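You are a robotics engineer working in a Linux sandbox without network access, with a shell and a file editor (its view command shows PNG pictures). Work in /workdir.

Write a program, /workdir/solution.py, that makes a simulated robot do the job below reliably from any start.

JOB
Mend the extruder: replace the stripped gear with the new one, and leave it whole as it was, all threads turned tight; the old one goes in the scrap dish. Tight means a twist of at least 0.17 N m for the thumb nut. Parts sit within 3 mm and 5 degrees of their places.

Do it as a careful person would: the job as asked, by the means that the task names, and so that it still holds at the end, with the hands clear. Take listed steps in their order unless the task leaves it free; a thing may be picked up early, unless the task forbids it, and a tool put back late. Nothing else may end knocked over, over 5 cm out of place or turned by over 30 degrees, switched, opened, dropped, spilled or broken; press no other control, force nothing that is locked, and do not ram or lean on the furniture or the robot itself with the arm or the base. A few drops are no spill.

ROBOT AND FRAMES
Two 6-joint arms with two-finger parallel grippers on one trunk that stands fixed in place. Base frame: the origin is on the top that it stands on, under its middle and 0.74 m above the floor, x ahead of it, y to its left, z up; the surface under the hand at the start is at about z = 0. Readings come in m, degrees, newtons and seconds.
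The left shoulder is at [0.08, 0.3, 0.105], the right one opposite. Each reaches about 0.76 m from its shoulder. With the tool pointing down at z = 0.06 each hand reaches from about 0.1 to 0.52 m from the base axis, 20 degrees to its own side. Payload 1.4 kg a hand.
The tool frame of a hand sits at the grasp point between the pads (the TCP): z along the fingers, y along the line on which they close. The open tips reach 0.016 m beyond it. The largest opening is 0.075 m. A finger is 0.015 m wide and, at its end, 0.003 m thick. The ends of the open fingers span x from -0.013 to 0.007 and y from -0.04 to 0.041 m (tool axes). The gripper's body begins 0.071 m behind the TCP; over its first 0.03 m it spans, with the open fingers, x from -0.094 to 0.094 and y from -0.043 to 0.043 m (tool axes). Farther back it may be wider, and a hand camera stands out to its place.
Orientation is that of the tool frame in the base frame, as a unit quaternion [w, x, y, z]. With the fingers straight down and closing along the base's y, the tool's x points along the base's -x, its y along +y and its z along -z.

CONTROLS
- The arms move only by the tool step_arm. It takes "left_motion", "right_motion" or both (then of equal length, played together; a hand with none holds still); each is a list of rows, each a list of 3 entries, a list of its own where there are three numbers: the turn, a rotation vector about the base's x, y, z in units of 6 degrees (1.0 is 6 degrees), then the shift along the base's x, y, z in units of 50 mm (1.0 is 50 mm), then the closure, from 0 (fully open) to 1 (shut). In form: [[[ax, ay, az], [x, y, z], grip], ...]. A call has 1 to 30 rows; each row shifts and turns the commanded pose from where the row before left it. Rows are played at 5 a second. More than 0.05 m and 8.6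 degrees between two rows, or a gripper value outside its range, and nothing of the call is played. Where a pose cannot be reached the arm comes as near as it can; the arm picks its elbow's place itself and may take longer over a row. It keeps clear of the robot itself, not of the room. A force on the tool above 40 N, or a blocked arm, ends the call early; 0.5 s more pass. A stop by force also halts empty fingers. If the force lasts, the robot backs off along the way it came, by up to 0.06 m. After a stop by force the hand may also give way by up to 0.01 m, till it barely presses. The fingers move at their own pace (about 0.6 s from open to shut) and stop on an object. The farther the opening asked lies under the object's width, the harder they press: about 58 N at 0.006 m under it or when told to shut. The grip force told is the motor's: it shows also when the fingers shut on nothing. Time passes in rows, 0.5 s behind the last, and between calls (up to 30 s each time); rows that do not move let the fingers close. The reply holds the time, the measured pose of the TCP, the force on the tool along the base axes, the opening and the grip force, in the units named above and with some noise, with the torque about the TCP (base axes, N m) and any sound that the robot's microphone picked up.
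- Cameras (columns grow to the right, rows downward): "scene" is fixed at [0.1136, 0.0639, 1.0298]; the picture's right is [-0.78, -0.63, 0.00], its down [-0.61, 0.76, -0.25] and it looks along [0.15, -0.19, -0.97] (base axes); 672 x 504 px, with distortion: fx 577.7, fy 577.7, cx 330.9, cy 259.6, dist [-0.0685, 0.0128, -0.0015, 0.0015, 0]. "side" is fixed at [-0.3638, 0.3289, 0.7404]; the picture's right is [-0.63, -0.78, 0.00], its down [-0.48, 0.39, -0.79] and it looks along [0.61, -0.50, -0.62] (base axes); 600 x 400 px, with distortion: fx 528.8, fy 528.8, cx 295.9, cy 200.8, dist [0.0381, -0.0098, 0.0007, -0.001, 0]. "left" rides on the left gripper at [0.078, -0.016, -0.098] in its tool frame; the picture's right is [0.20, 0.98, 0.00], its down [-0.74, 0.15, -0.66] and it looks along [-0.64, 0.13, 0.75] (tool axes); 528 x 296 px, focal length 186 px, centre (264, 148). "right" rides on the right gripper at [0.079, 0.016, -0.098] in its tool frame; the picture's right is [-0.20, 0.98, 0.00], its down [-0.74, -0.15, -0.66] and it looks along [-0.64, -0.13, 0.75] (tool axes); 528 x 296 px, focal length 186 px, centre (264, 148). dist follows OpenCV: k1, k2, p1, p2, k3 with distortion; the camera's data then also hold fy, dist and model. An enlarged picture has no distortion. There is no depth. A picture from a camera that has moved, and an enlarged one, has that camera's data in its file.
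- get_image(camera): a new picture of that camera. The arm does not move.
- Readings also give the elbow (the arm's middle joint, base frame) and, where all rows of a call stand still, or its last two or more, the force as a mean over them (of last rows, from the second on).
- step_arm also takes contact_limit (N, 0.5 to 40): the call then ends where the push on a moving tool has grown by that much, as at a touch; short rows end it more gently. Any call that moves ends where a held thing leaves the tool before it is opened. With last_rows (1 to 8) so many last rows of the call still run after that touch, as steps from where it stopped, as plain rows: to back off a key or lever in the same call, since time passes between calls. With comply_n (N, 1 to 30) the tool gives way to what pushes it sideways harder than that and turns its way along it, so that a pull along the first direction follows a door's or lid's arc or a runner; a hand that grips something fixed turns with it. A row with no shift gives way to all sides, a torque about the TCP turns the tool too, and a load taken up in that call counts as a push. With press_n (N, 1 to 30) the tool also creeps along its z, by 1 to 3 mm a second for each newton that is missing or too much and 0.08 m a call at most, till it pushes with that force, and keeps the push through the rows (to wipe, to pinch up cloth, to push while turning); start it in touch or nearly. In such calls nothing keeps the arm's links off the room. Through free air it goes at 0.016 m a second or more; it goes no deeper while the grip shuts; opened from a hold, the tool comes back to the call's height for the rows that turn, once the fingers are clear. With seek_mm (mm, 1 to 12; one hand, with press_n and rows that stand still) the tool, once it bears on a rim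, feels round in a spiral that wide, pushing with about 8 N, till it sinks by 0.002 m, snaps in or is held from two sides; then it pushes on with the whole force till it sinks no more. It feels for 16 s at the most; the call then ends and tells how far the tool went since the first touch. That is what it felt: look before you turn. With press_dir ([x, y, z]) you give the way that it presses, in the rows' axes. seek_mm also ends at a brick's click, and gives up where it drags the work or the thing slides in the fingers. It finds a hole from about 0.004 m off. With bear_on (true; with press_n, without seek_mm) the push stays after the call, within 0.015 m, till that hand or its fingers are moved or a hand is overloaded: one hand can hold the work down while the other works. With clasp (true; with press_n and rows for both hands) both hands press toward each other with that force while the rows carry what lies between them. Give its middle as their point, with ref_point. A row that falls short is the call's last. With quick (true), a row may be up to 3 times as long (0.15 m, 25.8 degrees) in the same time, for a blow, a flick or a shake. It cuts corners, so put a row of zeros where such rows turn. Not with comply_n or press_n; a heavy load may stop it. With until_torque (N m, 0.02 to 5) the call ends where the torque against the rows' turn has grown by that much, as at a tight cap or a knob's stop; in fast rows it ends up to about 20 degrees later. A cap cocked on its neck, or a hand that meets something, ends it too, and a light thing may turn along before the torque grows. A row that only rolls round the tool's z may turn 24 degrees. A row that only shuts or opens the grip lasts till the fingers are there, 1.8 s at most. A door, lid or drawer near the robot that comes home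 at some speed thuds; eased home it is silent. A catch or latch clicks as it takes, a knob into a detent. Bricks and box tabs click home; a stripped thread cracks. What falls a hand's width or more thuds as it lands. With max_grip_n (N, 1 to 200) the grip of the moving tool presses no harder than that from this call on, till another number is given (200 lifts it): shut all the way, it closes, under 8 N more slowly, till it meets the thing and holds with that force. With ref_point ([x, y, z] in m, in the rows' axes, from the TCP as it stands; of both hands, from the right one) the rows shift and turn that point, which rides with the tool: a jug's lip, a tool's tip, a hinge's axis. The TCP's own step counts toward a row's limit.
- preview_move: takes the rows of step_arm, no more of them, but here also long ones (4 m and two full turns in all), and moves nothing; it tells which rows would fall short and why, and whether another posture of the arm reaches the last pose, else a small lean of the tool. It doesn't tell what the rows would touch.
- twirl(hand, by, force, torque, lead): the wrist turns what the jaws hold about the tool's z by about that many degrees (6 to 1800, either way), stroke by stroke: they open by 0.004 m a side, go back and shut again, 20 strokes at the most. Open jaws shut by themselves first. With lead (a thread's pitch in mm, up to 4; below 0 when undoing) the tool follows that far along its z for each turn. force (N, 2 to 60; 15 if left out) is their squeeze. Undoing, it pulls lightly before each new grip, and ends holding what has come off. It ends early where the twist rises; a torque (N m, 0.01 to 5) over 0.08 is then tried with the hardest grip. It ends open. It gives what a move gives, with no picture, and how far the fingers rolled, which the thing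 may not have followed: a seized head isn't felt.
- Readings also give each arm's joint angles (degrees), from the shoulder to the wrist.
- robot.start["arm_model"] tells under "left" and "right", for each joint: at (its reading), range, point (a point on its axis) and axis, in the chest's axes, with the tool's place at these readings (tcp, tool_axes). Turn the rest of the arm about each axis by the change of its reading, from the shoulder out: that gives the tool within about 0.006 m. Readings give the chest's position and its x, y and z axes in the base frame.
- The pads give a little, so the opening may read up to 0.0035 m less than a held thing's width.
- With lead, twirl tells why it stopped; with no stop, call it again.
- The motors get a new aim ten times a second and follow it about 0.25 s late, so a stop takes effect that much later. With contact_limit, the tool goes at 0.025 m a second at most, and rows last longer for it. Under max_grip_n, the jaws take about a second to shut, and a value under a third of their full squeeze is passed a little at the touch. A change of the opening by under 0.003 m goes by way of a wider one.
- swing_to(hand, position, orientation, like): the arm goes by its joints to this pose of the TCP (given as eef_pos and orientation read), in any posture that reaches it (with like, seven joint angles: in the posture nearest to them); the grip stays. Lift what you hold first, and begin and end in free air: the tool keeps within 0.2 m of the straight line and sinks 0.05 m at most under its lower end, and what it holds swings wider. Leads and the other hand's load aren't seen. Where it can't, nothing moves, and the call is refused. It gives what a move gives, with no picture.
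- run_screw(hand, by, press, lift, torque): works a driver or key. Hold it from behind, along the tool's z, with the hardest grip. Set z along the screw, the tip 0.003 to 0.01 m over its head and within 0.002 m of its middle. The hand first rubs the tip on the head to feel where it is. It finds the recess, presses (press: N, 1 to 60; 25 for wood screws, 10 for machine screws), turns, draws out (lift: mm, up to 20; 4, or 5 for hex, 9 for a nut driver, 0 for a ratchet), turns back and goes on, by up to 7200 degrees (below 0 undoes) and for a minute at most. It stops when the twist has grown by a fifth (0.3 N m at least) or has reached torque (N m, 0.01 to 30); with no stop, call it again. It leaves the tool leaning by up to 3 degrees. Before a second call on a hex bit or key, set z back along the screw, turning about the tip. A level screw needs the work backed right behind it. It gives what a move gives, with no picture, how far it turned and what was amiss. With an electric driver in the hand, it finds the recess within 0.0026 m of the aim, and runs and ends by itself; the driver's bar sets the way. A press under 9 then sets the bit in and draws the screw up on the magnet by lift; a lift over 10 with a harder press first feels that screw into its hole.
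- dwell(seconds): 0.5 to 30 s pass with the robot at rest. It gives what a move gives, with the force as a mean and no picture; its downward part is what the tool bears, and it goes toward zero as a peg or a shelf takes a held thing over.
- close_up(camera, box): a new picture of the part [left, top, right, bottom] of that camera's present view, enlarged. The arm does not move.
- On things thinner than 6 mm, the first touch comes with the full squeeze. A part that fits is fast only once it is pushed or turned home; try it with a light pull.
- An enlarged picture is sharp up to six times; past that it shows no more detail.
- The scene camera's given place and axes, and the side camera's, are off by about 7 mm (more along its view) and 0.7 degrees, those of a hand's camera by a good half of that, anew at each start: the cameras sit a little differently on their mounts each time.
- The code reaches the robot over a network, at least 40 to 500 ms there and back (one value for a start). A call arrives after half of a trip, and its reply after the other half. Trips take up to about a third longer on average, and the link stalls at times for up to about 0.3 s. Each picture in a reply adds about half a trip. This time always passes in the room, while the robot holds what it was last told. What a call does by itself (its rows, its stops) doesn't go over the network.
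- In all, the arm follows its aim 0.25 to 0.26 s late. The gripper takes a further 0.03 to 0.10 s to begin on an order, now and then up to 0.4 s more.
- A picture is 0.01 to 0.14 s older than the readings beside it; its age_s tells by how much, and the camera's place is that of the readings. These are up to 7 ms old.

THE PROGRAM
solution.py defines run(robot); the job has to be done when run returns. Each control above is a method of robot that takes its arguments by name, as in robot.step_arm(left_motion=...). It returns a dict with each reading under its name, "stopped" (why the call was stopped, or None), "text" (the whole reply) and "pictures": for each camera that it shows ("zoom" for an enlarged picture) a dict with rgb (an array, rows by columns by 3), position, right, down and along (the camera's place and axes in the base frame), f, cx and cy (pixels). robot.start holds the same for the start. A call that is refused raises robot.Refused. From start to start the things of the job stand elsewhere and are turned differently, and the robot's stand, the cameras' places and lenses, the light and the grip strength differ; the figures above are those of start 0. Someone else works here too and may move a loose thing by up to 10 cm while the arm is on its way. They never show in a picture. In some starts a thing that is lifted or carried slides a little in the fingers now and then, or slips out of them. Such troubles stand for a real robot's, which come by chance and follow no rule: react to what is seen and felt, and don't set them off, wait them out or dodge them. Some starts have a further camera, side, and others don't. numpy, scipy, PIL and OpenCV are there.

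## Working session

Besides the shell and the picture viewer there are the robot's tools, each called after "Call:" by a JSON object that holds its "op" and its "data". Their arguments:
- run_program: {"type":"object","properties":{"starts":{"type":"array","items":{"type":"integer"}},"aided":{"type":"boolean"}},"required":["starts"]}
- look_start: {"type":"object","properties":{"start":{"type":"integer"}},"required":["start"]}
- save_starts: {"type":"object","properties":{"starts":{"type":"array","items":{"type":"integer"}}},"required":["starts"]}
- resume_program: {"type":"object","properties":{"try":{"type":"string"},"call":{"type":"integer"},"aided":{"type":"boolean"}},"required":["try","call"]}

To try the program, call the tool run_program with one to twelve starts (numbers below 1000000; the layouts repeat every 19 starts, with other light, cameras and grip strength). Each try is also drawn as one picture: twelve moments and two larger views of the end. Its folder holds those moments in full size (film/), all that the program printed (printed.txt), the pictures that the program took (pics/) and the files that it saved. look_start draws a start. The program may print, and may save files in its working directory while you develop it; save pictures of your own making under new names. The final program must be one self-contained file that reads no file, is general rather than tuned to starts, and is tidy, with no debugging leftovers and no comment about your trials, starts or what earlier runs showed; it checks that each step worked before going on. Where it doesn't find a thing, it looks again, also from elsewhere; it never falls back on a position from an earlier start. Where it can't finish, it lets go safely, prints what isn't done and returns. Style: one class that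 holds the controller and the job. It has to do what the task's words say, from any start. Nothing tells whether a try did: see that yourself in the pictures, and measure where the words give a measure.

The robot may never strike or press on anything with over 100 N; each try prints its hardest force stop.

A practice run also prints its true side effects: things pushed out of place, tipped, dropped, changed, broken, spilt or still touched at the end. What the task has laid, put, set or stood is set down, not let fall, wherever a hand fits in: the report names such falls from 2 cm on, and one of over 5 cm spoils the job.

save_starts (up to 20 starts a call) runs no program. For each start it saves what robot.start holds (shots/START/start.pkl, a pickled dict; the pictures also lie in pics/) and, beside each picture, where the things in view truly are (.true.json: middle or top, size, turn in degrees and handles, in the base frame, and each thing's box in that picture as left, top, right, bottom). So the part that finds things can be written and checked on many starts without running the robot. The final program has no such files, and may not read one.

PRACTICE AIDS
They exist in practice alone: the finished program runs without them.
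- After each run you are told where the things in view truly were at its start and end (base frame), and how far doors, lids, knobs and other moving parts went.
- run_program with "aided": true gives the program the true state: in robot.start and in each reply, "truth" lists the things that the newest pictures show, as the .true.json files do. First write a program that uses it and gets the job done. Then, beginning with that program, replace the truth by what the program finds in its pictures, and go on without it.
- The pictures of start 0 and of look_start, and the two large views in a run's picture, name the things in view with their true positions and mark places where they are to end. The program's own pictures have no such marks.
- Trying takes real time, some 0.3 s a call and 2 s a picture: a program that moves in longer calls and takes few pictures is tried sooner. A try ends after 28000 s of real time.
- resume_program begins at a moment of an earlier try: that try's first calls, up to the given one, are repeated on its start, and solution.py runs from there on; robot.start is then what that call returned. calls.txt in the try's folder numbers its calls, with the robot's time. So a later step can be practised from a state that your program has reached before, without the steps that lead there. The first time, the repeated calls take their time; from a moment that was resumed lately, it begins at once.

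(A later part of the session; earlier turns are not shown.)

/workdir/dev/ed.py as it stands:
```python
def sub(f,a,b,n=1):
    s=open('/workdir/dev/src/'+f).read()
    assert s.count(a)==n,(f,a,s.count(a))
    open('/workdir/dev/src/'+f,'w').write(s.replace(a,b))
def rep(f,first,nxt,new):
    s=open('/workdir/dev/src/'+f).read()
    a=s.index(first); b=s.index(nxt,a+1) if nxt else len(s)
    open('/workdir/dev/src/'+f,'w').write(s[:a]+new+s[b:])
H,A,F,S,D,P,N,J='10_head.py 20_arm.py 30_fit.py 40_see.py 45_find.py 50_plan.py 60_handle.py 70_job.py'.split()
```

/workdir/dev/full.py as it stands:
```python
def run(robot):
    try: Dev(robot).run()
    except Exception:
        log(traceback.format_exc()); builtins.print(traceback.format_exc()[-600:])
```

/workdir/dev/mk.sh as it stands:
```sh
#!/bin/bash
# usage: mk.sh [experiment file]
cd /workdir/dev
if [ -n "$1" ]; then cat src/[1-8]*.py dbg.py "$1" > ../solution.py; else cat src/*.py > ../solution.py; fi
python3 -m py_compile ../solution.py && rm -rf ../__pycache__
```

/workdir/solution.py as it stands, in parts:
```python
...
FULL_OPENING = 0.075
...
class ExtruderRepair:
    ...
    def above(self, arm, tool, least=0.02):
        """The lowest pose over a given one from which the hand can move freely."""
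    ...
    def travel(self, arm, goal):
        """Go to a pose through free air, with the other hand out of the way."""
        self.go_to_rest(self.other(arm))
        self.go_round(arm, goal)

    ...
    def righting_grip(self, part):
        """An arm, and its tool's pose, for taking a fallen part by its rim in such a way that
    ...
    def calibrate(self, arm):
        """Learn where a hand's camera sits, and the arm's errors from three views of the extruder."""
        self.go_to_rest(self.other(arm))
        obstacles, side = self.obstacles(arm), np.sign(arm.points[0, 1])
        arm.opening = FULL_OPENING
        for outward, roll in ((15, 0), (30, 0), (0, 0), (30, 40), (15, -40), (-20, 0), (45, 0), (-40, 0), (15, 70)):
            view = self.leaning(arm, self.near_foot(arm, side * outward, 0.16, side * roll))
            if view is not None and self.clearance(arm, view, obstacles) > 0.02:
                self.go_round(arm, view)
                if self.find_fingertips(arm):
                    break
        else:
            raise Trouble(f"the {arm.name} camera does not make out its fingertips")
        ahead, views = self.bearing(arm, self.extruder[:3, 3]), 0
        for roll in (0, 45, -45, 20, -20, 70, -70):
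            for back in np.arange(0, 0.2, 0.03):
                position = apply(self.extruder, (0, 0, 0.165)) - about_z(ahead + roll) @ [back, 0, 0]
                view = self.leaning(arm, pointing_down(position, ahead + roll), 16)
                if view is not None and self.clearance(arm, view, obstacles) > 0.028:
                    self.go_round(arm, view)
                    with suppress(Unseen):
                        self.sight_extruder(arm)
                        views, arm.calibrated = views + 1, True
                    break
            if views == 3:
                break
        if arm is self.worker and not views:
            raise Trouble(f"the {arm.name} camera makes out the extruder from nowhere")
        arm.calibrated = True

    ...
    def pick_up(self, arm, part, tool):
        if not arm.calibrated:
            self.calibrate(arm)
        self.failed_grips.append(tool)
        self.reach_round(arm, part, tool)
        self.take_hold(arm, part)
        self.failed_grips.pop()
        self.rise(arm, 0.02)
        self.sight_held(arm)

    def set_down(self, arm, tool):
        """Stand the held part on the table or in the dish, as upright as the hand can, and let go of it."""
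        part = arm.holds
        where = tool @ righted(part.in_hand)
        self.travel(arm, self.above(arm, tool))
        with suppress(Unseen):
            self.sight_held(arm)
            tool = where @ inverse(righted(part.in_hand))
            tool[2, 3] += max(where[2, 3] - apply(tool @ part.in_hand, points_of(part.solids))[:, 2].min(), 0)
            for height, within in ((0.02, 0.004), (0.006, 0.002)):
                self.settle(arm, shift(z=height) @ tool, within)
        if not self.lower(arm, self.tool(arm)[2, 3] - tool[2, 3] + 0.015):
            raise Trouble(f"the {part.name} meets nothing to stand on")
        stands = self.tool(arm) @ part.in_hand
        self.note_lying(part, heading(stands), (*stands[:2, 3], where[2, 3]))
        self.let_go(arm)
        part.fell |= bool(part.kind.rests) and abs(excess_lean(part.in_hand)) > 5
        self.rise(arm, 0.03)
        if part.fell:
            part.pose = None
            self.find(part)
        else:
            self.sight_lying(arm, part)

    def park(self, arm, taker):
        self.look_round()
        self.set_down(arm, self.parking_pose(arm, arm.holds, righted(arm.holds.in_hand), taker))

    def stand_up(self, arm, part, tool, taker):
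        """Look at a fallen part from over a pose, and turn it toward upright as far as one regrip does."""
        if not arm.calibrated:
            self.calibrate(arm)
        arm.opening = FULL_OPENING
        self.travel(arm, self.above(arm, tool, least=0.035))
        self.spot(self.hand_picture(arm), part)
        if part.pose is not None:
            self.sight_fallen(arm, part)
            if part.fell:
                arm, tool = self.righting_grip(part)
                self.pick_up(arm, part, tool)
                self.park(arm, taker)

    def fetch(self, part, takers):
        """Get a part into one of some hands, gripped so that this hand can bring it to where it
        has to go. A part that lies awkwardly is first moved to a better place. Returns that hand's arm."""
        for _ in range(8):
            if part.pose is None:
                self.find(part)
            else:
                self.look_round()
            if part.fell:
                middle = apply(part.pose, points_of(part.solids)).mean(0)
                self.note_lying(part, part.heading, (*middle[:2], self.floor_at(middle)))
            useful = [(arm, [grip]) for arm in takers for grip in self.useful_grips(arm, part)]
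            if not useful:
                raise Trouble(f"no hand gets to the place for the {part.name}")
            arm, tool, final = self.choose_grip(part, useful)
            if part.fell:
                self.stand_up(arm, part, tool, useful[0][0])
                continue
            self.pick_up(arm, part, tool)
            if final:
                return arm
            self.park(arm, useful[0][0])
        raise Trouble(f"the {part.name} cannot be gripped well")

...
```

View /tmp/m1.png

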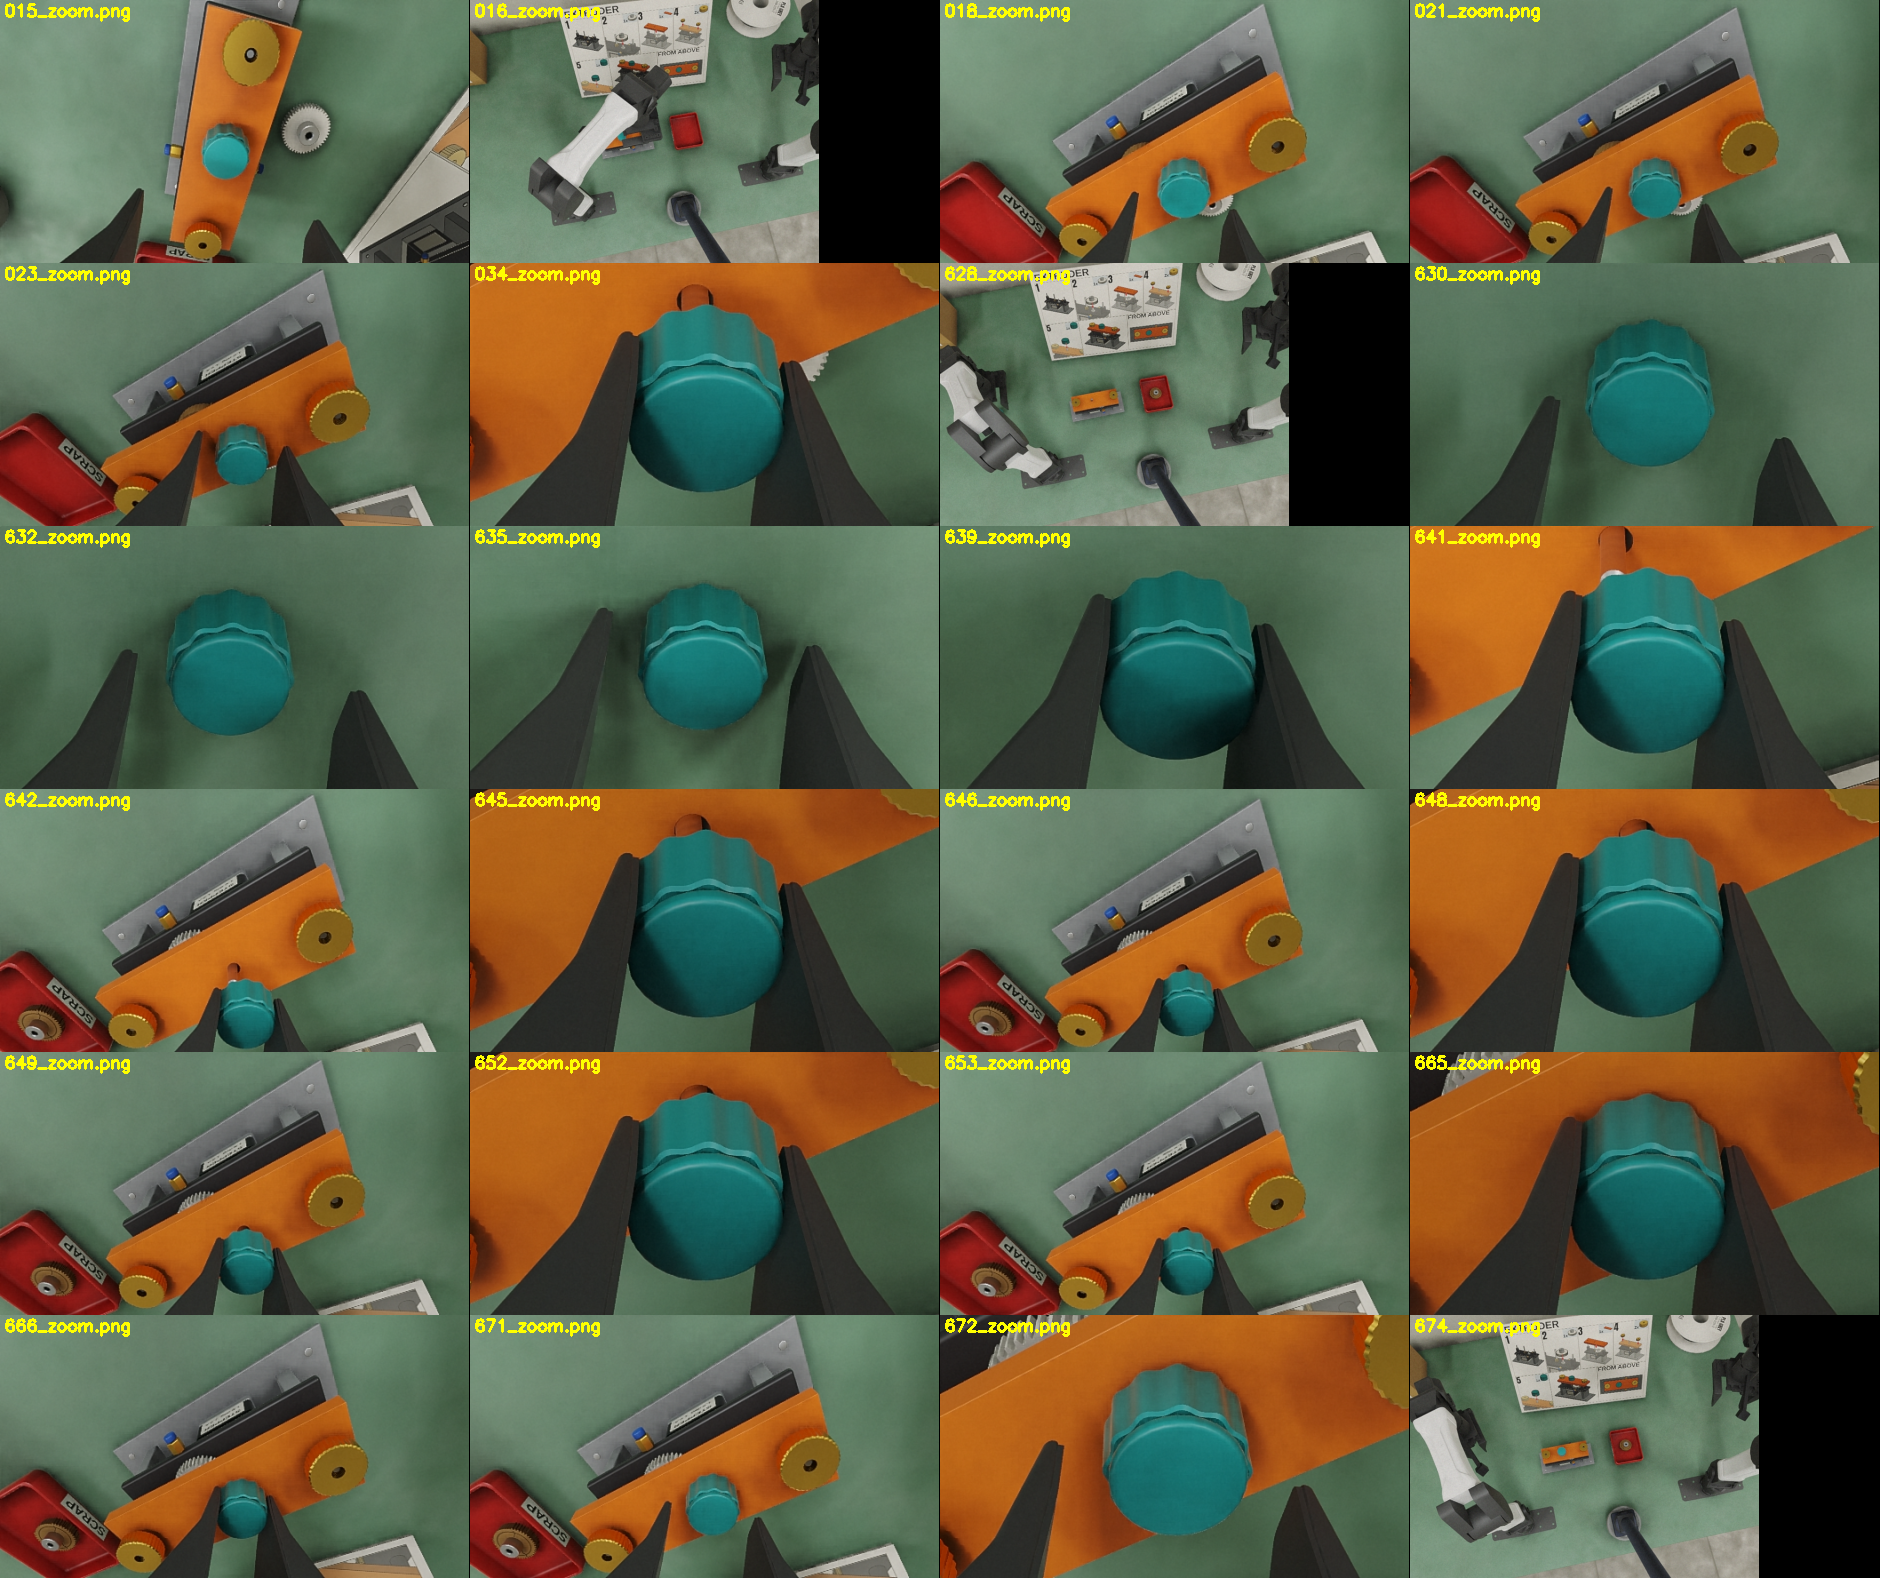

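```bash
cd /workdir/dev; cp ../solution.py final_033.py; rm -rf src_033; cp -r src src_033; cat > /tmp/e.py <<'EOF'
import sys; sys.path.insert(0,'/workdir/dev')
from ed import *
sub(N,'''        if not arm.calibrated:
            self.calibrate(arm)
        arm.opening = FULL_OPENING
        self.travel(arm, self.above(arm, tool, least=0.035))''','''        arm.opening = FULL_OPENING
        self.travel(arm, self.above(arm, tool, least=0.035))''')
sub(N,'''            if part.fell:
                self.stand_up(arm, part, tool, useful[0][0])
                continue
            self.pick_up(arm, part, tool)
            if final:
                return arm
            self.park(arm, useful[0][0])
''','''            if not arm.calibrated:
                self.calibrate(arm)
            elif part.fell:
                self.stand_up(arm, part, tool, useful[0][0])
            else:
                self.pick_up(arm, part, tool)
                if final:
                    return arm
                self.park(arm, useful[0][0])
''')
sub(N,'''        if not arm.calibrated:
            self.calibrate(arm)
        self.failed_grips.append(tool)''','''        self.failed_grips.append(tool)''')
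sub(N,'''                arm, tool = self.righting_grip(part)
                self.pick_up(arm, part, tool)
                self.park(arm, taker)
''','''                arm, tool = self.righting_grip(part)
                if not arm.calibrated:
                    return self.calibrate(arm)
                self.pick_up(arm, part, tool)
                self.park(arm, taker)
''')
sub(N,'for _ in range(8):\n            if part.pose is None','for _ in range(9):\n            if part.pose is None')
EOF
python3 /tmp/e.py; python3 - <<'EOF'
import sys; sys.path.insert(0,'/workdir/dev')
from ed import *
sub(N,'''                if not arm.calibrated:
                    return self.calibrate(arm)
                self.pick_up(arm, part, tool)
                self.park(arm, taker)
''','''                if arm.calibrated:
                    self.pick_up(arm, part, tool)
                    self.park(arm, taker)
                else:
                    self.calibrate(arm)
''')
EOF
diff -r src_033 src; ./mk.sh full.py
```

```text
diff -r src_033/60_handle.py src/60_handle.py
68,69d67
<         if not arm.calibrated:
<             self.calibrate(arm)
107,108d104
<         if not arm.calibrated:
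<             self.calibrate(arm)
116,117c112,116
<                 self.pick_up(arm, part, tool)
<                 self.park(arm, taker)
---
>                 if arm.calibrated:
>                     self.pick_up(arm, part, tool)
>                     self.park(arm, taker)
>                 else:
>                     self.calibrate(arm)
122c121
<         for _ in range(8):
---
>         for _ in range(9):
134c133,135
<             if part.fell:
---
>             if not arm.calibrated:
>                 self.calibrate(arm)
>             elif part.fell:
136,140c137,141
<                 continue
<             self.pick_up(arm, part, tool)
<             if final:
<                 return arm
<             self.park(arm, useful[0][0])
---
>             else:
>                 self.pick_up(arm, part, tool)
>                 if final:
>                     return arm
>                 self.park(arm, useful[0][0])
```

Call:
{"op": "run_program", "data": {"starts": [503,504,512,513,514,515,516,517,518,524,529,531], "aided": true}}

```text
start 503: the program ran to its end; ended at 1168 s after 626 calls; force stops 0; side effects: none; picture: runs/034_start503/film.png
truly, at the start (base frame, m): new gear middle [0.187, -0.084, 0.01], turned 141.0 degrees; extruder cover middle [0.235, 0.08, 0.087], turned -90.0 degrees; thumb nut middle [0.235, 0.136, 0.099], turned -90.0 degrees; thumb nut middle [0.235, 0.024, 0.099], turned -90.0 degrees; feed knob middle [0.235, 0.089, 0.103], turned -90.0 degrees; stripped gear middle [0.235, 0.065, 0.069], turned -90.0 degrees; scrap top [0.245, -0.22, 0.004], turned -90.0 degrees; scrap dish middle [0.245, -0.22, 0.013], turned -90.0 degrees; leaflet middle [0.489, -0.051, 0.133], turned -84.0 degrees; filament spool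 middle [0.615, -0.46, 0.033], turned 144.0 degrees; stock carton middle [0.615, 0.6, 0.055], turned -95.0 degrees
truly, at the end (base frame, m): new gear middle [0.235, 0.065, 0.069], turned 120.0 degrees; extruder cover middle [0.236, 0.081, 0.087], turned -90.0 degrees; thumb nut middle [0.235, 0.136, 0.099], turned -89.0 degrees; thumb nut middle [0.235, 0.024, 0.099], turned -101.0 degrees; feed knob middle [0.235, 0.089, 0.103], turned -91.0 degrees; stripped gear middle [0.252, -0.225, 0.014], turned -130.0 degrees; scrap top [0.245, -0.22, 0.004], turned -90.0 degrees; scrap dish middle [0.245, -0.22, 0.013], turned -90.0 degrees; leaflet middle [0.489, -0.051, 0.133], turned -84.0 degrees; filament spool middle [0.615, -0.46, 0.033], turned 144.0 degrees

start 504: the program ran to its end; ended at 1469 s after 672 calls; force stops 0; side effects: none; picture: runs/034_start504/film.png
truly, at the start (base frame, m): new gear middle [0.328, -0.034, 0.01], turned 149.0 degrees; extruder cover middle [0.235, 0.03, 0.087], turned -90.0 degrees; thumb nut middle [0.235, 0.086, 0.099], turned -90.0 degrees; thumb nut middle [0.235, -0.026, 0.099], turned -90.0 degrees; feed knob middle [0.235, 0.039, 0.103], turned -90.0 degrees; stripped gear middle [0.235, 0.015, 0.069], turned -90.0 degrees; scrap top [0.245, -0.27, 0.004], turned -90.0 degrees; scrap dish middle [0.245, -0.27, 0.013], turned -90.0 degrees; leaflet middle [0.561, -0.045, 0.133], turned -83.0 degrees; filament spool middle [0.615, -0.51, 0.033], turned 144.0 degrees; stock carton middle [0.615, 0.55, 0.055], turned -95.0 degrees
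truly, at the end (base frame, m): new gear middle [0.235, 0.015, 0.069], turned 98.0 degrees; extruder cover middle [0.235, 0.03, 0.087], turned -90.0 degrees; thumb nut middle [0.235, 0.086, 0.099], turned -71.0 degrees; thumb nut middle [0.235, -0.026, 0.099], turned -81.0 degrees; feed knob middle [0.235, 0.039, 0.103], turned -90.0 degrees; stripped gear middle [0.252, -0.269, 0.014], turned 139.0 degrees; scrap top [0.245, -0.27, 0.004], turned -90.0 degrees; scrap dish middle [0.245, -0.27, 0.013], turned -90.0 degrees; stock carton middle [0.615, 0.55, 0.055], turned -95.0 degrees; filament spool middle [0.615, -0.51, 0.033], turned 144.0 degrees; leaflet middle [0.561, -0.045, 0.133], turned -83.0 degrees

start 512: the program ran to its end; ended at 1379 s after 637 calls; force stops 0; side effects: none; picture: runs/034_start512/film.png
truly, at the start (base frame, m): new gear middle [0.238, -0.049, 0.01], turned 103.0 degrees; extruder cover middle [0.185, 0.08, 0.087], turned -90.0 degrees; thumb nut middle [0.185, 0.136, 0.099], turned -90.0 degrees; thumb nut middle [0.185, 0.024, 0.099], turned -90.0 degrees; feed knob middle [0.185, 0.089, 0.103], turned -90.0 degrees; stripped gear middle [0.185, 0.065, 0.069], turned -90.0 degrees; scrap top [0.195, -0.22, 0.004], turned -90.0 degrees; scrap dish middle [0.195, -0.22, 0.013], turned -90.0 degrees; filament spool middle [0.565, -0.46, 0.033], turned 144.0 degrees; leaflet middle [0.46, 0.037, 0.133], turned -81.0 degrees; stock carton middle [0.565, 0.6, 0.055], turned -95.0 degrees
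truly, at the end (base frame, m): new gear middle [0.185, 0.065, 0.069], turned 101.0 degrees; extruder cover middle [0.184, 0.081, 0.087], turned -90.0 degrees; thumb nut middle [0.185, 0.136, 0.099], turned -71.0 degrees; thumb nut middle [0.185, 0.024, 0.099], turned -82.0 degrees; feed knob middle [0.185, 0.089, 0.103], turned -90.0 degrees; stripped gear middle [0.197, -0.215, 0.014], turned -80.0 degrees; scrap top [0.195, -0.22, 0.004], turned -90.0 degrees; scrap dish middle [0.195, -0.22, 0.013], turned -90.0 degrees; filament spool middle [0.565, -0.46, 0.033], turned 144.0 degrees; leaflet middle [0.46, 0.037, 0.133], turned -81.0 degrees; stock carton middle [0.565, 0.6, 0.055], turned -95.0 degrees
Trouble: the stripped gear is not where it was.

start 513: the program ran to its end; ended at 1095 s after 613 calls; force stops 0; side effects: none; picture: runs/034_start513/film.png
truly, at the start (base frame, m): new gear middle [0.113, -0.08, 0.01], turned -165.0 degrees; extruder cover middle [0.235, 0.03, 0.087], turned -90.0 degrees; thumb nut middle [0.235, 0.086, 0.099], turned -90.0 degrees; thumb nut middle [0.235, -0.026, 0.099], turned -90.0 degrees; feed knob middle [0.235, 0.039, 0.103], turned -90.0 degrees; stripped gear middle [0.235, 0.015, 0.069], turned -90.0 degrees; scrap top [0.222, -0.133, 0.004], turned -176.0 degrees; scrap dish middle [0.222, -0.133, 0.013], turned -176.0 degrees; leaflet middle [0.531, -0.01, 0.133], turned -72.0 degrees; filament spool middle [0.615, -0.51, 0.033], turned 144.0 degrees; stock carton middle [0.615, 0.55, 0.055], turned -95.0 degrees
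truly, at the end (base frame, m): new gear middle [0.235, 0.015, 0.069], turned -165.0 degrees; extruder cover middle [0.236, 0.031, 0.087], turned -90.0 degrees; thumb nut middle [0.235, 0.086, 0.099], turned -81.0 degrees; thumb nut middle [0.235, -0.026, 0.099], turned -78.0 degrees; feed knob middle [0.235, 0.039, 0.103], turned -90.0 degrees; stripped gear middle [0.229, -0.132, 0.014], turned 4.0 degrees; scrap top [0.222, -0.133, 0.004], turned -176.0 degrees; scrap dish middle [0.222, -0.133, 0.013], turned -176.0 degrees; stock carton middle [0.615, 0.55, 0.055], turned -95.0 degrees; filament spool middle [0.615, -0.51, 0.033], turned 144.0 degrees; leaflet middle [0.531, -0.01, 0.133], turned -72.0 degrees

start 514: the program ran to its end; ended at 995 s after 602 calls; force stops 0; side effects: none; picture: runs/034_start514/film.png
truly, at the start (base frame, m): new gear middle [0.307, 0.005, 0.01], turned 115.0 degrees; extruder cover middle [0.235, 0.13, 0.087], turned -90.0 degrees; thumb nut middle [0.235, 0.186, 0.099], turned -90.0 degrees; thumb nut middle [0.235, 0.074, 0.099], turned -90.0 degrees; feed knob middle [0.235, 0.139, 0.103], turned -90.0 degrees; stripped gear middle [0.235, 0.115, 0.069], turned -90.0 degrees; scrap top [0.245, -0.17, 0.004], turned -90.0 degrees; scrap dish middle [0.245, -0.17, 0.013], turned -90.0 degrees; filament spool middle [0.615, -0.41, 0.033], turned 144.0 degrees; leaflet middle [0.553, 0.16, 0.133], turned -72.0 degrees
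truly, at the end (base frame, m): new gear middle [0.235, 0.115, 0.069], turned 107.0 degrees; extruder cover middle [0.236, 0.13, 0.087], turned -90.0 degrees; thumb nut middle [0.235, 0.186, 0.099], turned -92.0 degrees; thumb nut middle [0.235, 0.074, 0.099], turned -79.0 degrees; feed knob middle [0.235, 0.139, 0.103], turned -90.0 degrees; stripped gear middle [0.245, -0.158, 0.014], turned 179.0 degrees; scrap top [0.245, -0.17, 0.004], turned -90.0 degrees; scrap dish middle [0.245, -0.17, 0.013], turned -90.0 degrees; leaflet middle [0.553, 0.16, 0.133], turned -72.0 degrees; filament spool middle [0.615, -0.41, 0.033], turned 144.0 degrees

start 515: the program ran to its end; ended at 1068 s after 618 calls; force stops 0; side effects: none; picture: runs/034_start515/film.png
truly, at the start (base frame, m): new gear middle [0.117, -0.02, 0.01], turned 33.0 degrees; extruder cover middle [0.235, 0.13, 0.087], turned -90.0 degrees; thumb nut middle [0.235, 0.186, 0.099], turned -90.0 degrees; thumb nut middle [0.235, 0.074, 0.099], turned -90.0 degrees; feed knob middle [0.235, 0.139, 0.103], turned -90.0 degrees; scrap top [0.245, -0.17, 0.004], turned -90.0 degrees; leaflet middle [0.423, 0.226, 0.133], turned -105.0 degrees; scrap dish middle [0.245, -0.17, 0.013], turned -90.0 degrees; filament spool middle [0.615, -0.41, 0.033], turned 144.0 degrees
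truly, at the end (base frame, m): extruder cover middle [0.235, 0.129, 0.087], turned -90.0 degrees; thumb nut middle [0.235, 0.186, 0.099], turned -65.0 degrees; thumb nut middle [0.235, 0.074, 0.099], turned -76.0 degrees; feed knob middle [0.235, 0.139, 0.103], turned -89.0 degrees; stripped gear middle [0.248, -0.155, 0.014], turned -100.0 degrees; scrap top [0.245, -0.17, 0.004], turned -90.0 degrees; leaflet middle [0.423, 0.226, 0.133], turned -105.0 degrees; scrap dish middle [0.245, -0.17, 0.013], turned -90.0 degrees; filament spool middle [0.615, -0.41, 0.033], turned 144.0 degrees

start 516: the program ran to its end; ended at 1227 s after 696 calls; force stops 0; side effects: none; picture: runs/034_start516/film.png
truly, at the start (base frame, m): new gear middle [0.199, -0.111, 0.01], turned 117.0 degrees; extruder cover middle [0.235, 0.03, 0.087], turned -90.0 degrees; thumb nut middle [0.235, 0.086, 0.099], turned -90.0 degrees; thumb nut middle [0.235, -0.026, 0.099], turned -90.0 degrees; feed knob middle [0.235, 0.039, 0.103], turned -90.0 degrees; stripped gear middle [0.235, 0.015, 0.069], turned -90.0 degrees; scrap top [0.245, -0.27, 0.004], turned -90.0 degrees; leaflet middle [0.427, 0.148, 0.133], turned -90.0 degrees; scrap dish middle [0.245, -0.27, 0.013], turned -90.0 degrees; filament spool middle [0.615, -0.51, 0.033], turned 144.0 degrees; stock carton middle [0.615, 0.55, 0.055], turned -95.0 degrees
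truly, at the end (base frame, m): new gear middle [0.235, 0.015, 0.069], turned 87.0 degrees; extruder cover middle [0.234, 0.03, 0.087], turned -90.0 degrees; thumb nut middle [0.235, 0.086, 0.099], turned -63.0 degrees; thumb nut middle [0.235, -0.026, 0.099], turned -63.0 degrees; feed knob middle [0.235, 0.039, 0.103], turned 121.0 degrees; stripped gear middle [0.243, -0.272, 0.014], turned 158.0 degrees; scrap top [0.245, -0.27, 0.004], turned -90.0 degrees; scrap dish middle [0.245, -0.27, 0.013], turned -90.0 degrees; leaflet middle [0.44, 0.148, 0.133], turned -92.0 degrees; filament spool middle [0.615, -0.51, 0.033], turned 144.0 degrees; stock carton middle [0.615, 0.55, 0.055], turned -95.0 degrees
Trouble: the feed knob slipped out of the fingers.
Trouble: the feed knob slipped out of the fingers.
Trouble: the feed knob slipped out of the fingers.
Trouble: the left hand was stopped in row 2 (left hand): the held thing left the tool; the commanded pose is now the measured one.

start 517: the program ran to its end; ended at 1326 s after 753 calls; force stops 0; side effects: none; picture: runs/034_start517/film.png
truly, at the start (base frame, m): new gear middle [0.336, -0.04, 0.01], turned 135.0 degrees; extruder cover middle [0.235, 0.03, 0.087], turned -90.0 degrees; thumb nut middle [0.235, 0.086, 0.099], turned -90.0 degrees; thumb nut middle [0.235, -0.026, 0.099], turned -90.0 degrees; feed knob middle [0.235, 0.039, 0.103], turned -90.0 degrees; scrap top [0.191, -0.222, 0.004], turned 81.0 degrees; scrap dish middle [0.191, -0.222, 0.013], turned 81.0 degrees; leaflet middle [0.556, 0.032, 0.133], turned -88.0 degrees; filament spool middle [0.615, -0.51, 0.033], turned 144.0 degrees; stock carton middle [0.615, 0.55, 0.055], turned -95.0 degrees
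truly, at the end (base frame, m): new gear middle [0.235, 0.015, 0.069], turned 133.0 degrees; extruder cover middle [0.235, 0.031, 0.087], turned -90.0 degrees; thumb nut middle [0.235, 0.086, 0.099], turned -74.0 degrees; thumb nut middle [0.235, -0.026, 0.099], turned -58.0 degrees; feed knob middle [0.235, 0.039, 0.103], turned -92.0 degrees; stripped gear middle [0.193, -0.222, 0.014], turned 141.0 degrees; scrap top [0.191, -0.222, 0.004], turned 81.0 degrees; scrap dish middle [0.191, -0.222, 0.013], turned 81.0 degrees; filament spool middle [0.615, -0.51, 0.033], turned 144.0 degrees; stock carton middle [0.615, 0.55, 0.055], turned -95.0 degrees; leaflet middle [0.556, 0.032, 0.133], turned -88.0 degrees
Trouble: the second thumb nut slipped out of the fingers.
Trouble: the second thumb nut slipped out of the fingers.

start 518: the program ran to its end; ended at 1145 s after 639 calls; force stops 0; side effects: none; picture: runs/034_start518/film.png
truly, at the start (base frame, m): new gear middle [0.18, -0.123, 0.01], turned -168.0 degrees; extruder cover middle [0.235, 0.03, 0.087], turned -90.0 degrees; thumb nut middle [0.235, 0.086, 0.099], turned -90.0 degrees; thumb nut middle [0.235, -0.026, 0.099], turned -90.0 degrees; feed knob middle [0.235, 0.039, 0.103], turned -90.0 degrees; stripped gear middle [0.235, 0.015, 0.069], turned -90.0 degrees; scrap top [0.181, -0.228, 0.004], turned -175.0 degrees; leaflet middle [0.404, 0.119, 0.133], turned -96.0 degrees; scrap dish middle [0.181, -0.228, 0.013], turned -175.0 degrees; filament spool middle [0.615, -0.51, 0.033], turned 144.0 degrees; stock carton middle [0.615, 0.55, 0.055], turned -95.0 degrees
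truly, at the end (base frame, m): new gear middle [0.235, 0.015, 0.069], turned 118.0 degrees; extruder cover middle [0.235, 0.029, 0.087], turned -90.0 degrees; thumb nut middle [0.235, 0.086, 0.099], turned -89.0 degrees; thumb nut middle [0.235, -0.026, 0.099], turned -46.0 degrees; feed knob middle [0.235, 0.039, 0.103], turned -91.0 degrees; stripped gear middle [0.183, -0.226, 0.014], turned -126.0 degrees; scrap top [0.181, -0.228, 0.004], turned -175.0 degrees; scrap dish middle [0.181, -0.228, 0.013], turned -175.0 degrees; leaflet middle [0.404, 0.119, 0.133], turned -96.0 degrees; filament spool middle [0.615, -0.51, 0.033], turned 144.0 degrees; stock carton middle [0.615, 0.55, 0.055], turned -95.0 degrees

start 524: the program ran to its end; ended at 1217 s after 640 calls; force stops 0; side effects: none; picture: runs/034_start524/film.png
truly, at the start (base frame, m): new gear middle [0.205, -0.206, 0.01], turned -119.0 degrees; extruder cover middle [0.235, 0.03, 0.087], turned -90.0 degrees; thumb nut middle [0.235, 0.086, 0.099], turned -90.0 degrees; thumb nut middle [0.235, -0.026, 0.099], turned -90.0 degrees; feed knob middle [0.235, 0.039, 0.103], turned -90.0 degrees; scrap top [0.313, -0.094, 0.004], turned 70.0 degrees; scrap dish middle [0.313, -0.094, 0.013], turned 70.0 degrees; leaflet middle [0.528, 0.02, 0.133], turned -84.0 degrees; filament spool middle [0.615, -0.51, 0.033], turned 144.0 degrees; stock carton middle [0.615, 0.55, 0.055], turned -95.0 degrees
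truly, at the end (base frame, m): new gear middle [0.235, 0.015, 0.069], turned -78.0 degrees; extruder cover middle [0.235, 0.031, 0.087], turned -90.0 degrees; thumb nut middle [0.235, 0.086, 0.099], turned -76.0 degrees; thumb nut middle [0.235, -0.026, 0.099], turned -68.0 degrees; feed knob middle [0.235, 0.039, 0.103], turned -90.0 degrees; stripped gear middle [0.318, -0.093, 0.014], turned 31.0 degrees; scrap top [0.313, -0.094, 0.004], turned 71.0 degrees; scrap dish middle [0.313, -0.094, 0.013], turned 71.0 degrees; filament spool middle [0.615, -0.51, 0.033], turned 144.0 degrees; stock carton middle [0.615, 0.55, 0.055], turned -95.0 degrees; leaflet middle [0.528, 0.02, 0.133], turned -84.0 degrees

start 529: the program ran to its end; ended at 1276 s after 729 calls; force stops 0; side effects: none; picture: runs/034_start529/film.png
truly, at the start (base frame, m): new gear middle [0.314, 0.117, 0.01], turned 17.0 degrees; extruder cover middle [0.185, 0.13, 0.087], turned -90.0 degrees; thumb nut middle [0.185, 0.186, 0.099], turned -90.0 degrees; thumb nut middle [0.185, 0.074, 0.099], turned -90.0 degrees; feed knob middle [0.185, 0.139, 0.103], turned -90.0 degrees; stripped gear middle [0.185, 0.115, 0.069], turned -90.0 degrees; scrap top [0.102, 0.087, 0.004], turned -92.0 degrees; filament spool middle [0.565, -0.41, 0.033], turned 144.0 degrees; leaflet middle [0.503, 0.137, 0.133], turned -74.0 degrees; scrap dish middle [0.102, 0.087, 0.013], turned -92.0 degrees; stock carton middle [0.565, 0.65, 0.055], turned -95.0 degrees
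truly, at the end (base frame, m): new gear middle [0.185, 0.115, 0.069], turned -35.0 degrees; extruder cover middle [0.186, 0.131, 0.087], turned -90.0 degrees; thumb nut middle [0.185, 0.186, 0.099], turned -61.0 degrees; thumb nut middle [0.185, 0.074, 0.099], turned -84.0 degrees; feed knob middle [0.185, 0.139, 0.103], turned -90.0 degrees; stripped gear middle [0.104, 0.089, 0.014], turned -71.0 degrees; scrap top [0.102, 0.087, 0.004], turned -92.0 degrees; leaflet middle [0.503, 0.137, 0.133], turned -74.0 degrees; filament spool middle [0.565, -0.41, 0.033], turned 144.0 degrees; scrap dish middle [0.102, 0.087, 0.013], turned -92.0 degrees; stock carton middle [0.565, 0.65, 0.055], turned -95.0 degrees

start 531: the program ran to its end; ended at 1010 s after 569 calls; force stops 1, the hardest at 42 N; side effects: ex nut0 on the floor; picture: runs/034_start531/film.png
truly, at the start (base frame, m): new gear middle [0.238, -0.049, 0.01], turned 103.0 degrees; extruder cover middle [0.185, 0.08, 0.087], turned -90.0 degrees; thumb nut middle [0.185, 0.136, 0.099], turned -90.0 degrees; thumb nut middle [0.185, 0.024, 0.099], turned -90.0 degrees; feed knob middle [0.185, 0.089, 0.103], turned -90.0 degrees; stripped gear middle [0.185, 0.065, 0.069], turned -90.0 degrees; scrap top [0.195, -0.22, 0.004], turned -90.0 degrees; scrap dish middle [0.195, -0.22, 0.013], turned -90.0 degrees; filament spool middle [0.565, -0.46, 0.033], turned 144.0 degrees; leaflet middle [0.46, 0.037, 0.133], turned -81.0 degrees; stock carton middle [0.565, 0.6, 0.055], turned -95.0 degrees
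truly, at the end (base frame, m): 
Trouble: the first thumb nut slipped out of the fingers.
Trouble: the left hand was stopped in row 15 (left hand): the force on the tool passed its limit at 42 N (the readings are from after the stop); the commanded pose is now the measured one.
Trouble: the first thumb nut slipped out of the fingers.
Trouble: the fingers did not shut on the first thumb nut.
Trouble: the fingers did not shut on the first thumb nut.
Trouble: the fingers did not shut on the first thumb nut.
Trouble: the fingers did not shut on the first thumb nut.
Trouble: the fingers did not shut on the first thumb nut.
Trouble: the fingers did not shut on the first thumb nut.
Not done: put on the first thumb nut; put on the second thumb nut; put on the feed knob; draw the hands clear.
```

```bash
cd /workdir/dev && ls && cat around.sh v.sh && ls ../runs | tail -30 && wc -l src/*.py
```

```text
__pycache__
around.sh
base.py
ck.py
dbg.py
dry.py
drylib.py
e1.py
e2.py
e3.py
e4.py
e5.py
e6.py
e7.py
ed.py
final_033.py
full.py
kin.py
last.sh
mc1.py
mc2.py
mk.sh
mont.py
off.py
sl.py
src
src_033
src_old1
src_old2
src_old3
src_old4
src_old5
st1.py
t1.py
t10.py
t11.py
t12.py
t13.py
t14.py
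t15.py
t16.py
t17.py
t18.py
t19.py
t2.py
t20.py
t21.py
t22.py
t23.py
t3.py
t4.py
t5.py
t6.py
t7.py
t8.py
t9.py
trk.py
v.sh
x30.py
#!/bin/bash
# around.sh RUN nth-trouble before after
n=$(grep -n '>>> Trouble' /workdir/runs/$1/log.txt | sed -n "${2:-1}p" | cut -d: -f1)
sed -n "$((n-${3:-20})),$((n+${4:-5}))p" /workdir/runs/$1/log.txt | sed "s/{'yaw': //; s/'tilt': /t/; s/}//" | tr -s ' ' | cut -c1-${5:-160}
#!/bin/bash
# v.sh RUN from to [width]
sed -n "$2,$3p" /workdir/runs/$1/log.txt | sed "s/{'yaw': //; s/'tilt': /t/; s/}//; s/\([0-9]\.[0-9]\)[0-9],/\1,/g; s/ [0-9]*s / /; s/, /,/g" | tr -s ' ' | cut -c1-${4:-120}
032_start413
032_start414
032_start415
032_start416
032_start417
032_start418
033_start500
033_start501
033_start502
033_start503
033_start504
033_start505
033_start506
033_start507
033_start508
033_start509
033_start510
033_start511
034_start503
034_start504
034_start512
034_start513
034_start514
034_start515
034_start516
034_start517
034_start518
034_start524
034_start529
034_start531
  402 src/10_head.py
  256 src/20_arm.py
  115 src/30_fit.py
  188 src/40_see.py
  205 src/45_find.py
  272 src/50_plan.py
  292 src/60_handle.py
  186 src/70_job.py
    2 src/90_run.py
 1918 total
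```

```bash
cd /workdir && grep -n -i "slip\|force\|did not\|nut" runs/034_start531/log.txt | cut -c1-220 | head -100
```

```text
5:      TRUE thumb nut [185. 136.  99.] {'yaw': -90.0, 'tilt': 0}
6:      TRUE thumb nut# [185.  24.  99.] {'yaw': -90.0, 'tilt': 0}
105:#47 67s take_off first thumb nut
106:#47 67s  unscrew left first thumb nut
107:#47 67s   swing left first thumb nut
109:#47 67s   reach_round left first thumb nut [189.  135.8 113. ]
121:#57 87s   sight_mounted left first thumb nut
127:      TRUE thumb nut [185. 136. 100.] {'yaw': -86.0, 'tilt': 0}
132:      TRUE thumb nut [185. 136. 101.] {'yaw': -112.0, 'tilt': 0}
135:#67 119s   sight_mounted left first thumb nut
143:      TRUE thumb nut [185. 136. 102.] {'yaw': 31.0, 'tilt': 0}
148:#77 150s   sight_mounted left first thumb nut
154:      TRUE thumb nut [185. 136. 103.] {'yaw': 173.0, 'tilt': 0}
160:#86 178s   take_hold left first thumb nut
162:#87 179s   draw_off left first thumb nut
163:      TRUE thumb nut [185. 136. 104.] {'yaw': 151.0, 'tilt': 0}
173:#93 189s   sight_mounted left first thumb nut
177:      TRUE thumb nut [185. 136. 105.] {'yaw': -42.0, 'tilt': 0}
179:#96 195s   take_hold left first thumb nut
181:#97 196s   draw_off left first thumb nut
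182:      TRUE thumb nut [185. 136. 107.] {'yaw': -40.0, 'tilt': 0}
184:      TRUE thumb nut [186. 135. 110.] {'yaw': -40.0, 'tilt': 1}
186:      TRUE thumb nut [186. 135. 113.] {'yaw': -40.0, 'tilt': 1}
188:      TRUE thumb nut [186. 135. 117.] {'yaw': -40.0, 'tilt': 1}
197:      TRUE thumb nut [-18. 380.  13.] {'yaw': -161.0, 'tilt': 90}
199:>>> Trouble: the first thumb nut slipped out of the fingers.
200:#104 205s back_off first thumb nut
201:      TRUE thumb nut [-180.   18. -702.] {'yaw': 35.0, 'tilt': 159}
203:      TRUE thumb nut [ 246. -660. -706.] {'yaw': 133.0, 'tilt': 76}
205:      TRUE thumb nut [ 615. -762. -733.] {'yaw': 168.0, 'tilt': 180}
207:#107 208s take_off first thumb nut
208:#107 208s  find first thumb nut
211:>>> Done: take off the first thumb nut.
213:#109 208s take_off second thumb nut
214:#109 208s  unscrew left second thumb nut
215:#109 208s   swing left second thumb nut
217:#109 208s   reach_round left second thumb nut [188.2  23.8 113. ]
231:#121 228s   sight_mounted left second thumb nut
237:      TRUE thumb nut# [185.  24. 100.] {'yaw': -90.0, 'tilt': 0}
242:      TRUE thumb nut# [185.  24. 101.] {'yaw': -116.0, 'tilt': 0}
245:#131 257s   sight_mounted left second thumb nut
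253:      TRUE thumb nut# [185.  24. 102.] {'yaw': 27.0, 'tilt': 0}
258:#141 288s   sight_mounted left second thumb nut
264:      TRUE thumb nut# [185.  24. 103.] {'yaw': 167.0, 'tilt': 0}
268:#148 307s   take_hold left second thumb nut
270:#149 308s   draw_off left second thumb nut
281:#156 321s   take_hold left second thumb nut
283:#157 322s   draw_off left second thumb nut
292:#162 330s   sight_mounted left second thumb nut
296:      TRUE thumb nut# [185.  23. 107.] {'yaw': -53.0, 'tilt': 1}
298:#165 335s   take_hold left second thumb nut
299:      TRUE thumb nut# [185.  23. 106.] {'yaw': -51.0, 'tilt': 1}
301:#166 336s   draw_off left second thumb nut
302:      TRUE thumb nut# [185.  23. 108.] {'yaw': -51.0, 'tilt': 1}
304:      TRUE thumb nut# [186.  21. 111.] {'yaw': -51.0, 'tilt': 1}
306:      TRUE thumb nut# [187.  20. 115.] {'yaw': -51.0, 'tilt': 1}
308:      TRUE thumb nut# [187.  20. 118.] {'yaw': -51.0, 'tilt': 1}
318:      TRUE thumb nut# [222. 471.  38.] {'yaw': -22.0, 'tilt': 1}
322:      TRUE thumb nut# [221. 472.  22.] {'yaw': -22.0, 'tilt': 2}
325:      TRUE thumb nut# [221. 472.  19.] {'yaw': -22.0, 'tilt': 2}
327:      TRUE thumb nut# [221. 472.  17.] {'yaw': -22.0, 'tilt': 2}
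329:      TRUE thumb nut# [221. 472.  15.] {'yaw': -22.0, 'tilt': 2}
331:      TRUE thumb nut# [221. 472.  13.] {'yaw': -22.0, 'tilt': 2}
333:      TRUE thumb nut# [221. 473.  11.] {'yaw': -22.0, 'tilt': 2}
335:      TRUE thumb nut# [220. 473.   9.] {'yaw': -22.0, 'tilt': 2}
337:      TRUE thumb nut# [220. 472.   7.] {'yaw': -22.0, 'tilt': 2}
346:>>> Done: take off the second thumb nut.
790:#417 691s put_on first thumb nut
791:#417 691s  fetch first thumb nut 
794:#418 691s   stand_up left first thumb nut [499.3 510.9  21. ] left
799:#421 716s   find first thumb nut
802:#423 716s   stand_up left first thumb nut [516.6 511.5  22. ] left
805:#424 722s       . l17 [555.3 540.3 102.9] y54 t37.1 F [-4.4, -1.0, 10.6] Tz -0.07 w 0.075 0 stopped in row 15 (left hand): the force on the tool passed its limit at 42 N (the readings are from after the stop); the co
806:>>> Trouble: the left hand was stopped in row 15 (left hand): the force on the tool passed its limit at 42 N (the readings are from after the stop); the commanded pose is now the measured one.
807:#424 722s back_off first thumb nut
813:#427 725s put_on first thumb nut
814:#427 725s  fetch first thumb nut 
819:#428 725s    find first thumb nut
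829:#434 732s   stand_up left first thumb nut [221.3 482.   21. ] left
833:#436 738s    sight_fallen left first thumb nut
863:#438 738s   pick_up left first thumb nut [218.  477.7  19.1]
864:#438 738s    reach_round left first thumb nut [218.  477.7  19.1]
873:#445 760s    take_hold left first thumb nut
874:      TRUE thumb nut# [222. 474.   7.] {'yaw': -23.0, 'tilt': 0}
876:      TRUE thumb nut# [223. 476.  25.] {'yaw': -23.0, 'tilt': 1}
880:#448 762s  swing left first thumb nut
882:#448 762s  lead_on left first thumb nut [189.  135.8 113. ]
884:      TRUE thumb nut# [284. 300.   7.] {'yaw': 79.0, 'tilt': 180}
886:>>> Trouble: the first thumb nut slipped out of the fingers.
887:#449 767s back_off first thumb nut
891:#452 771s put_on first thumb nut
892:#452 771s  fetch first thumb nut 
893:#452 771s   find first thumb nut
899:#456 775s   stand_up left first thumb nut [287.4 295.4  21. ] left
903:#458 779s    sight_fallen left first thumb nut
930:#459 779s    pick_up left first thumb nut [277.9 306.5  17.8]
931:#459 779s     reach_round left first thumb nut [277.9 306.5  17.8]
943:#469 812s     take_hold left first thumb nut
944:      TRUE thumb nut# [288. 294.   7.] {'yaw': 85.0, 'tilt': 180}
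947:>>> Trouble: the fingers did not shut on the first thumb nut.
```

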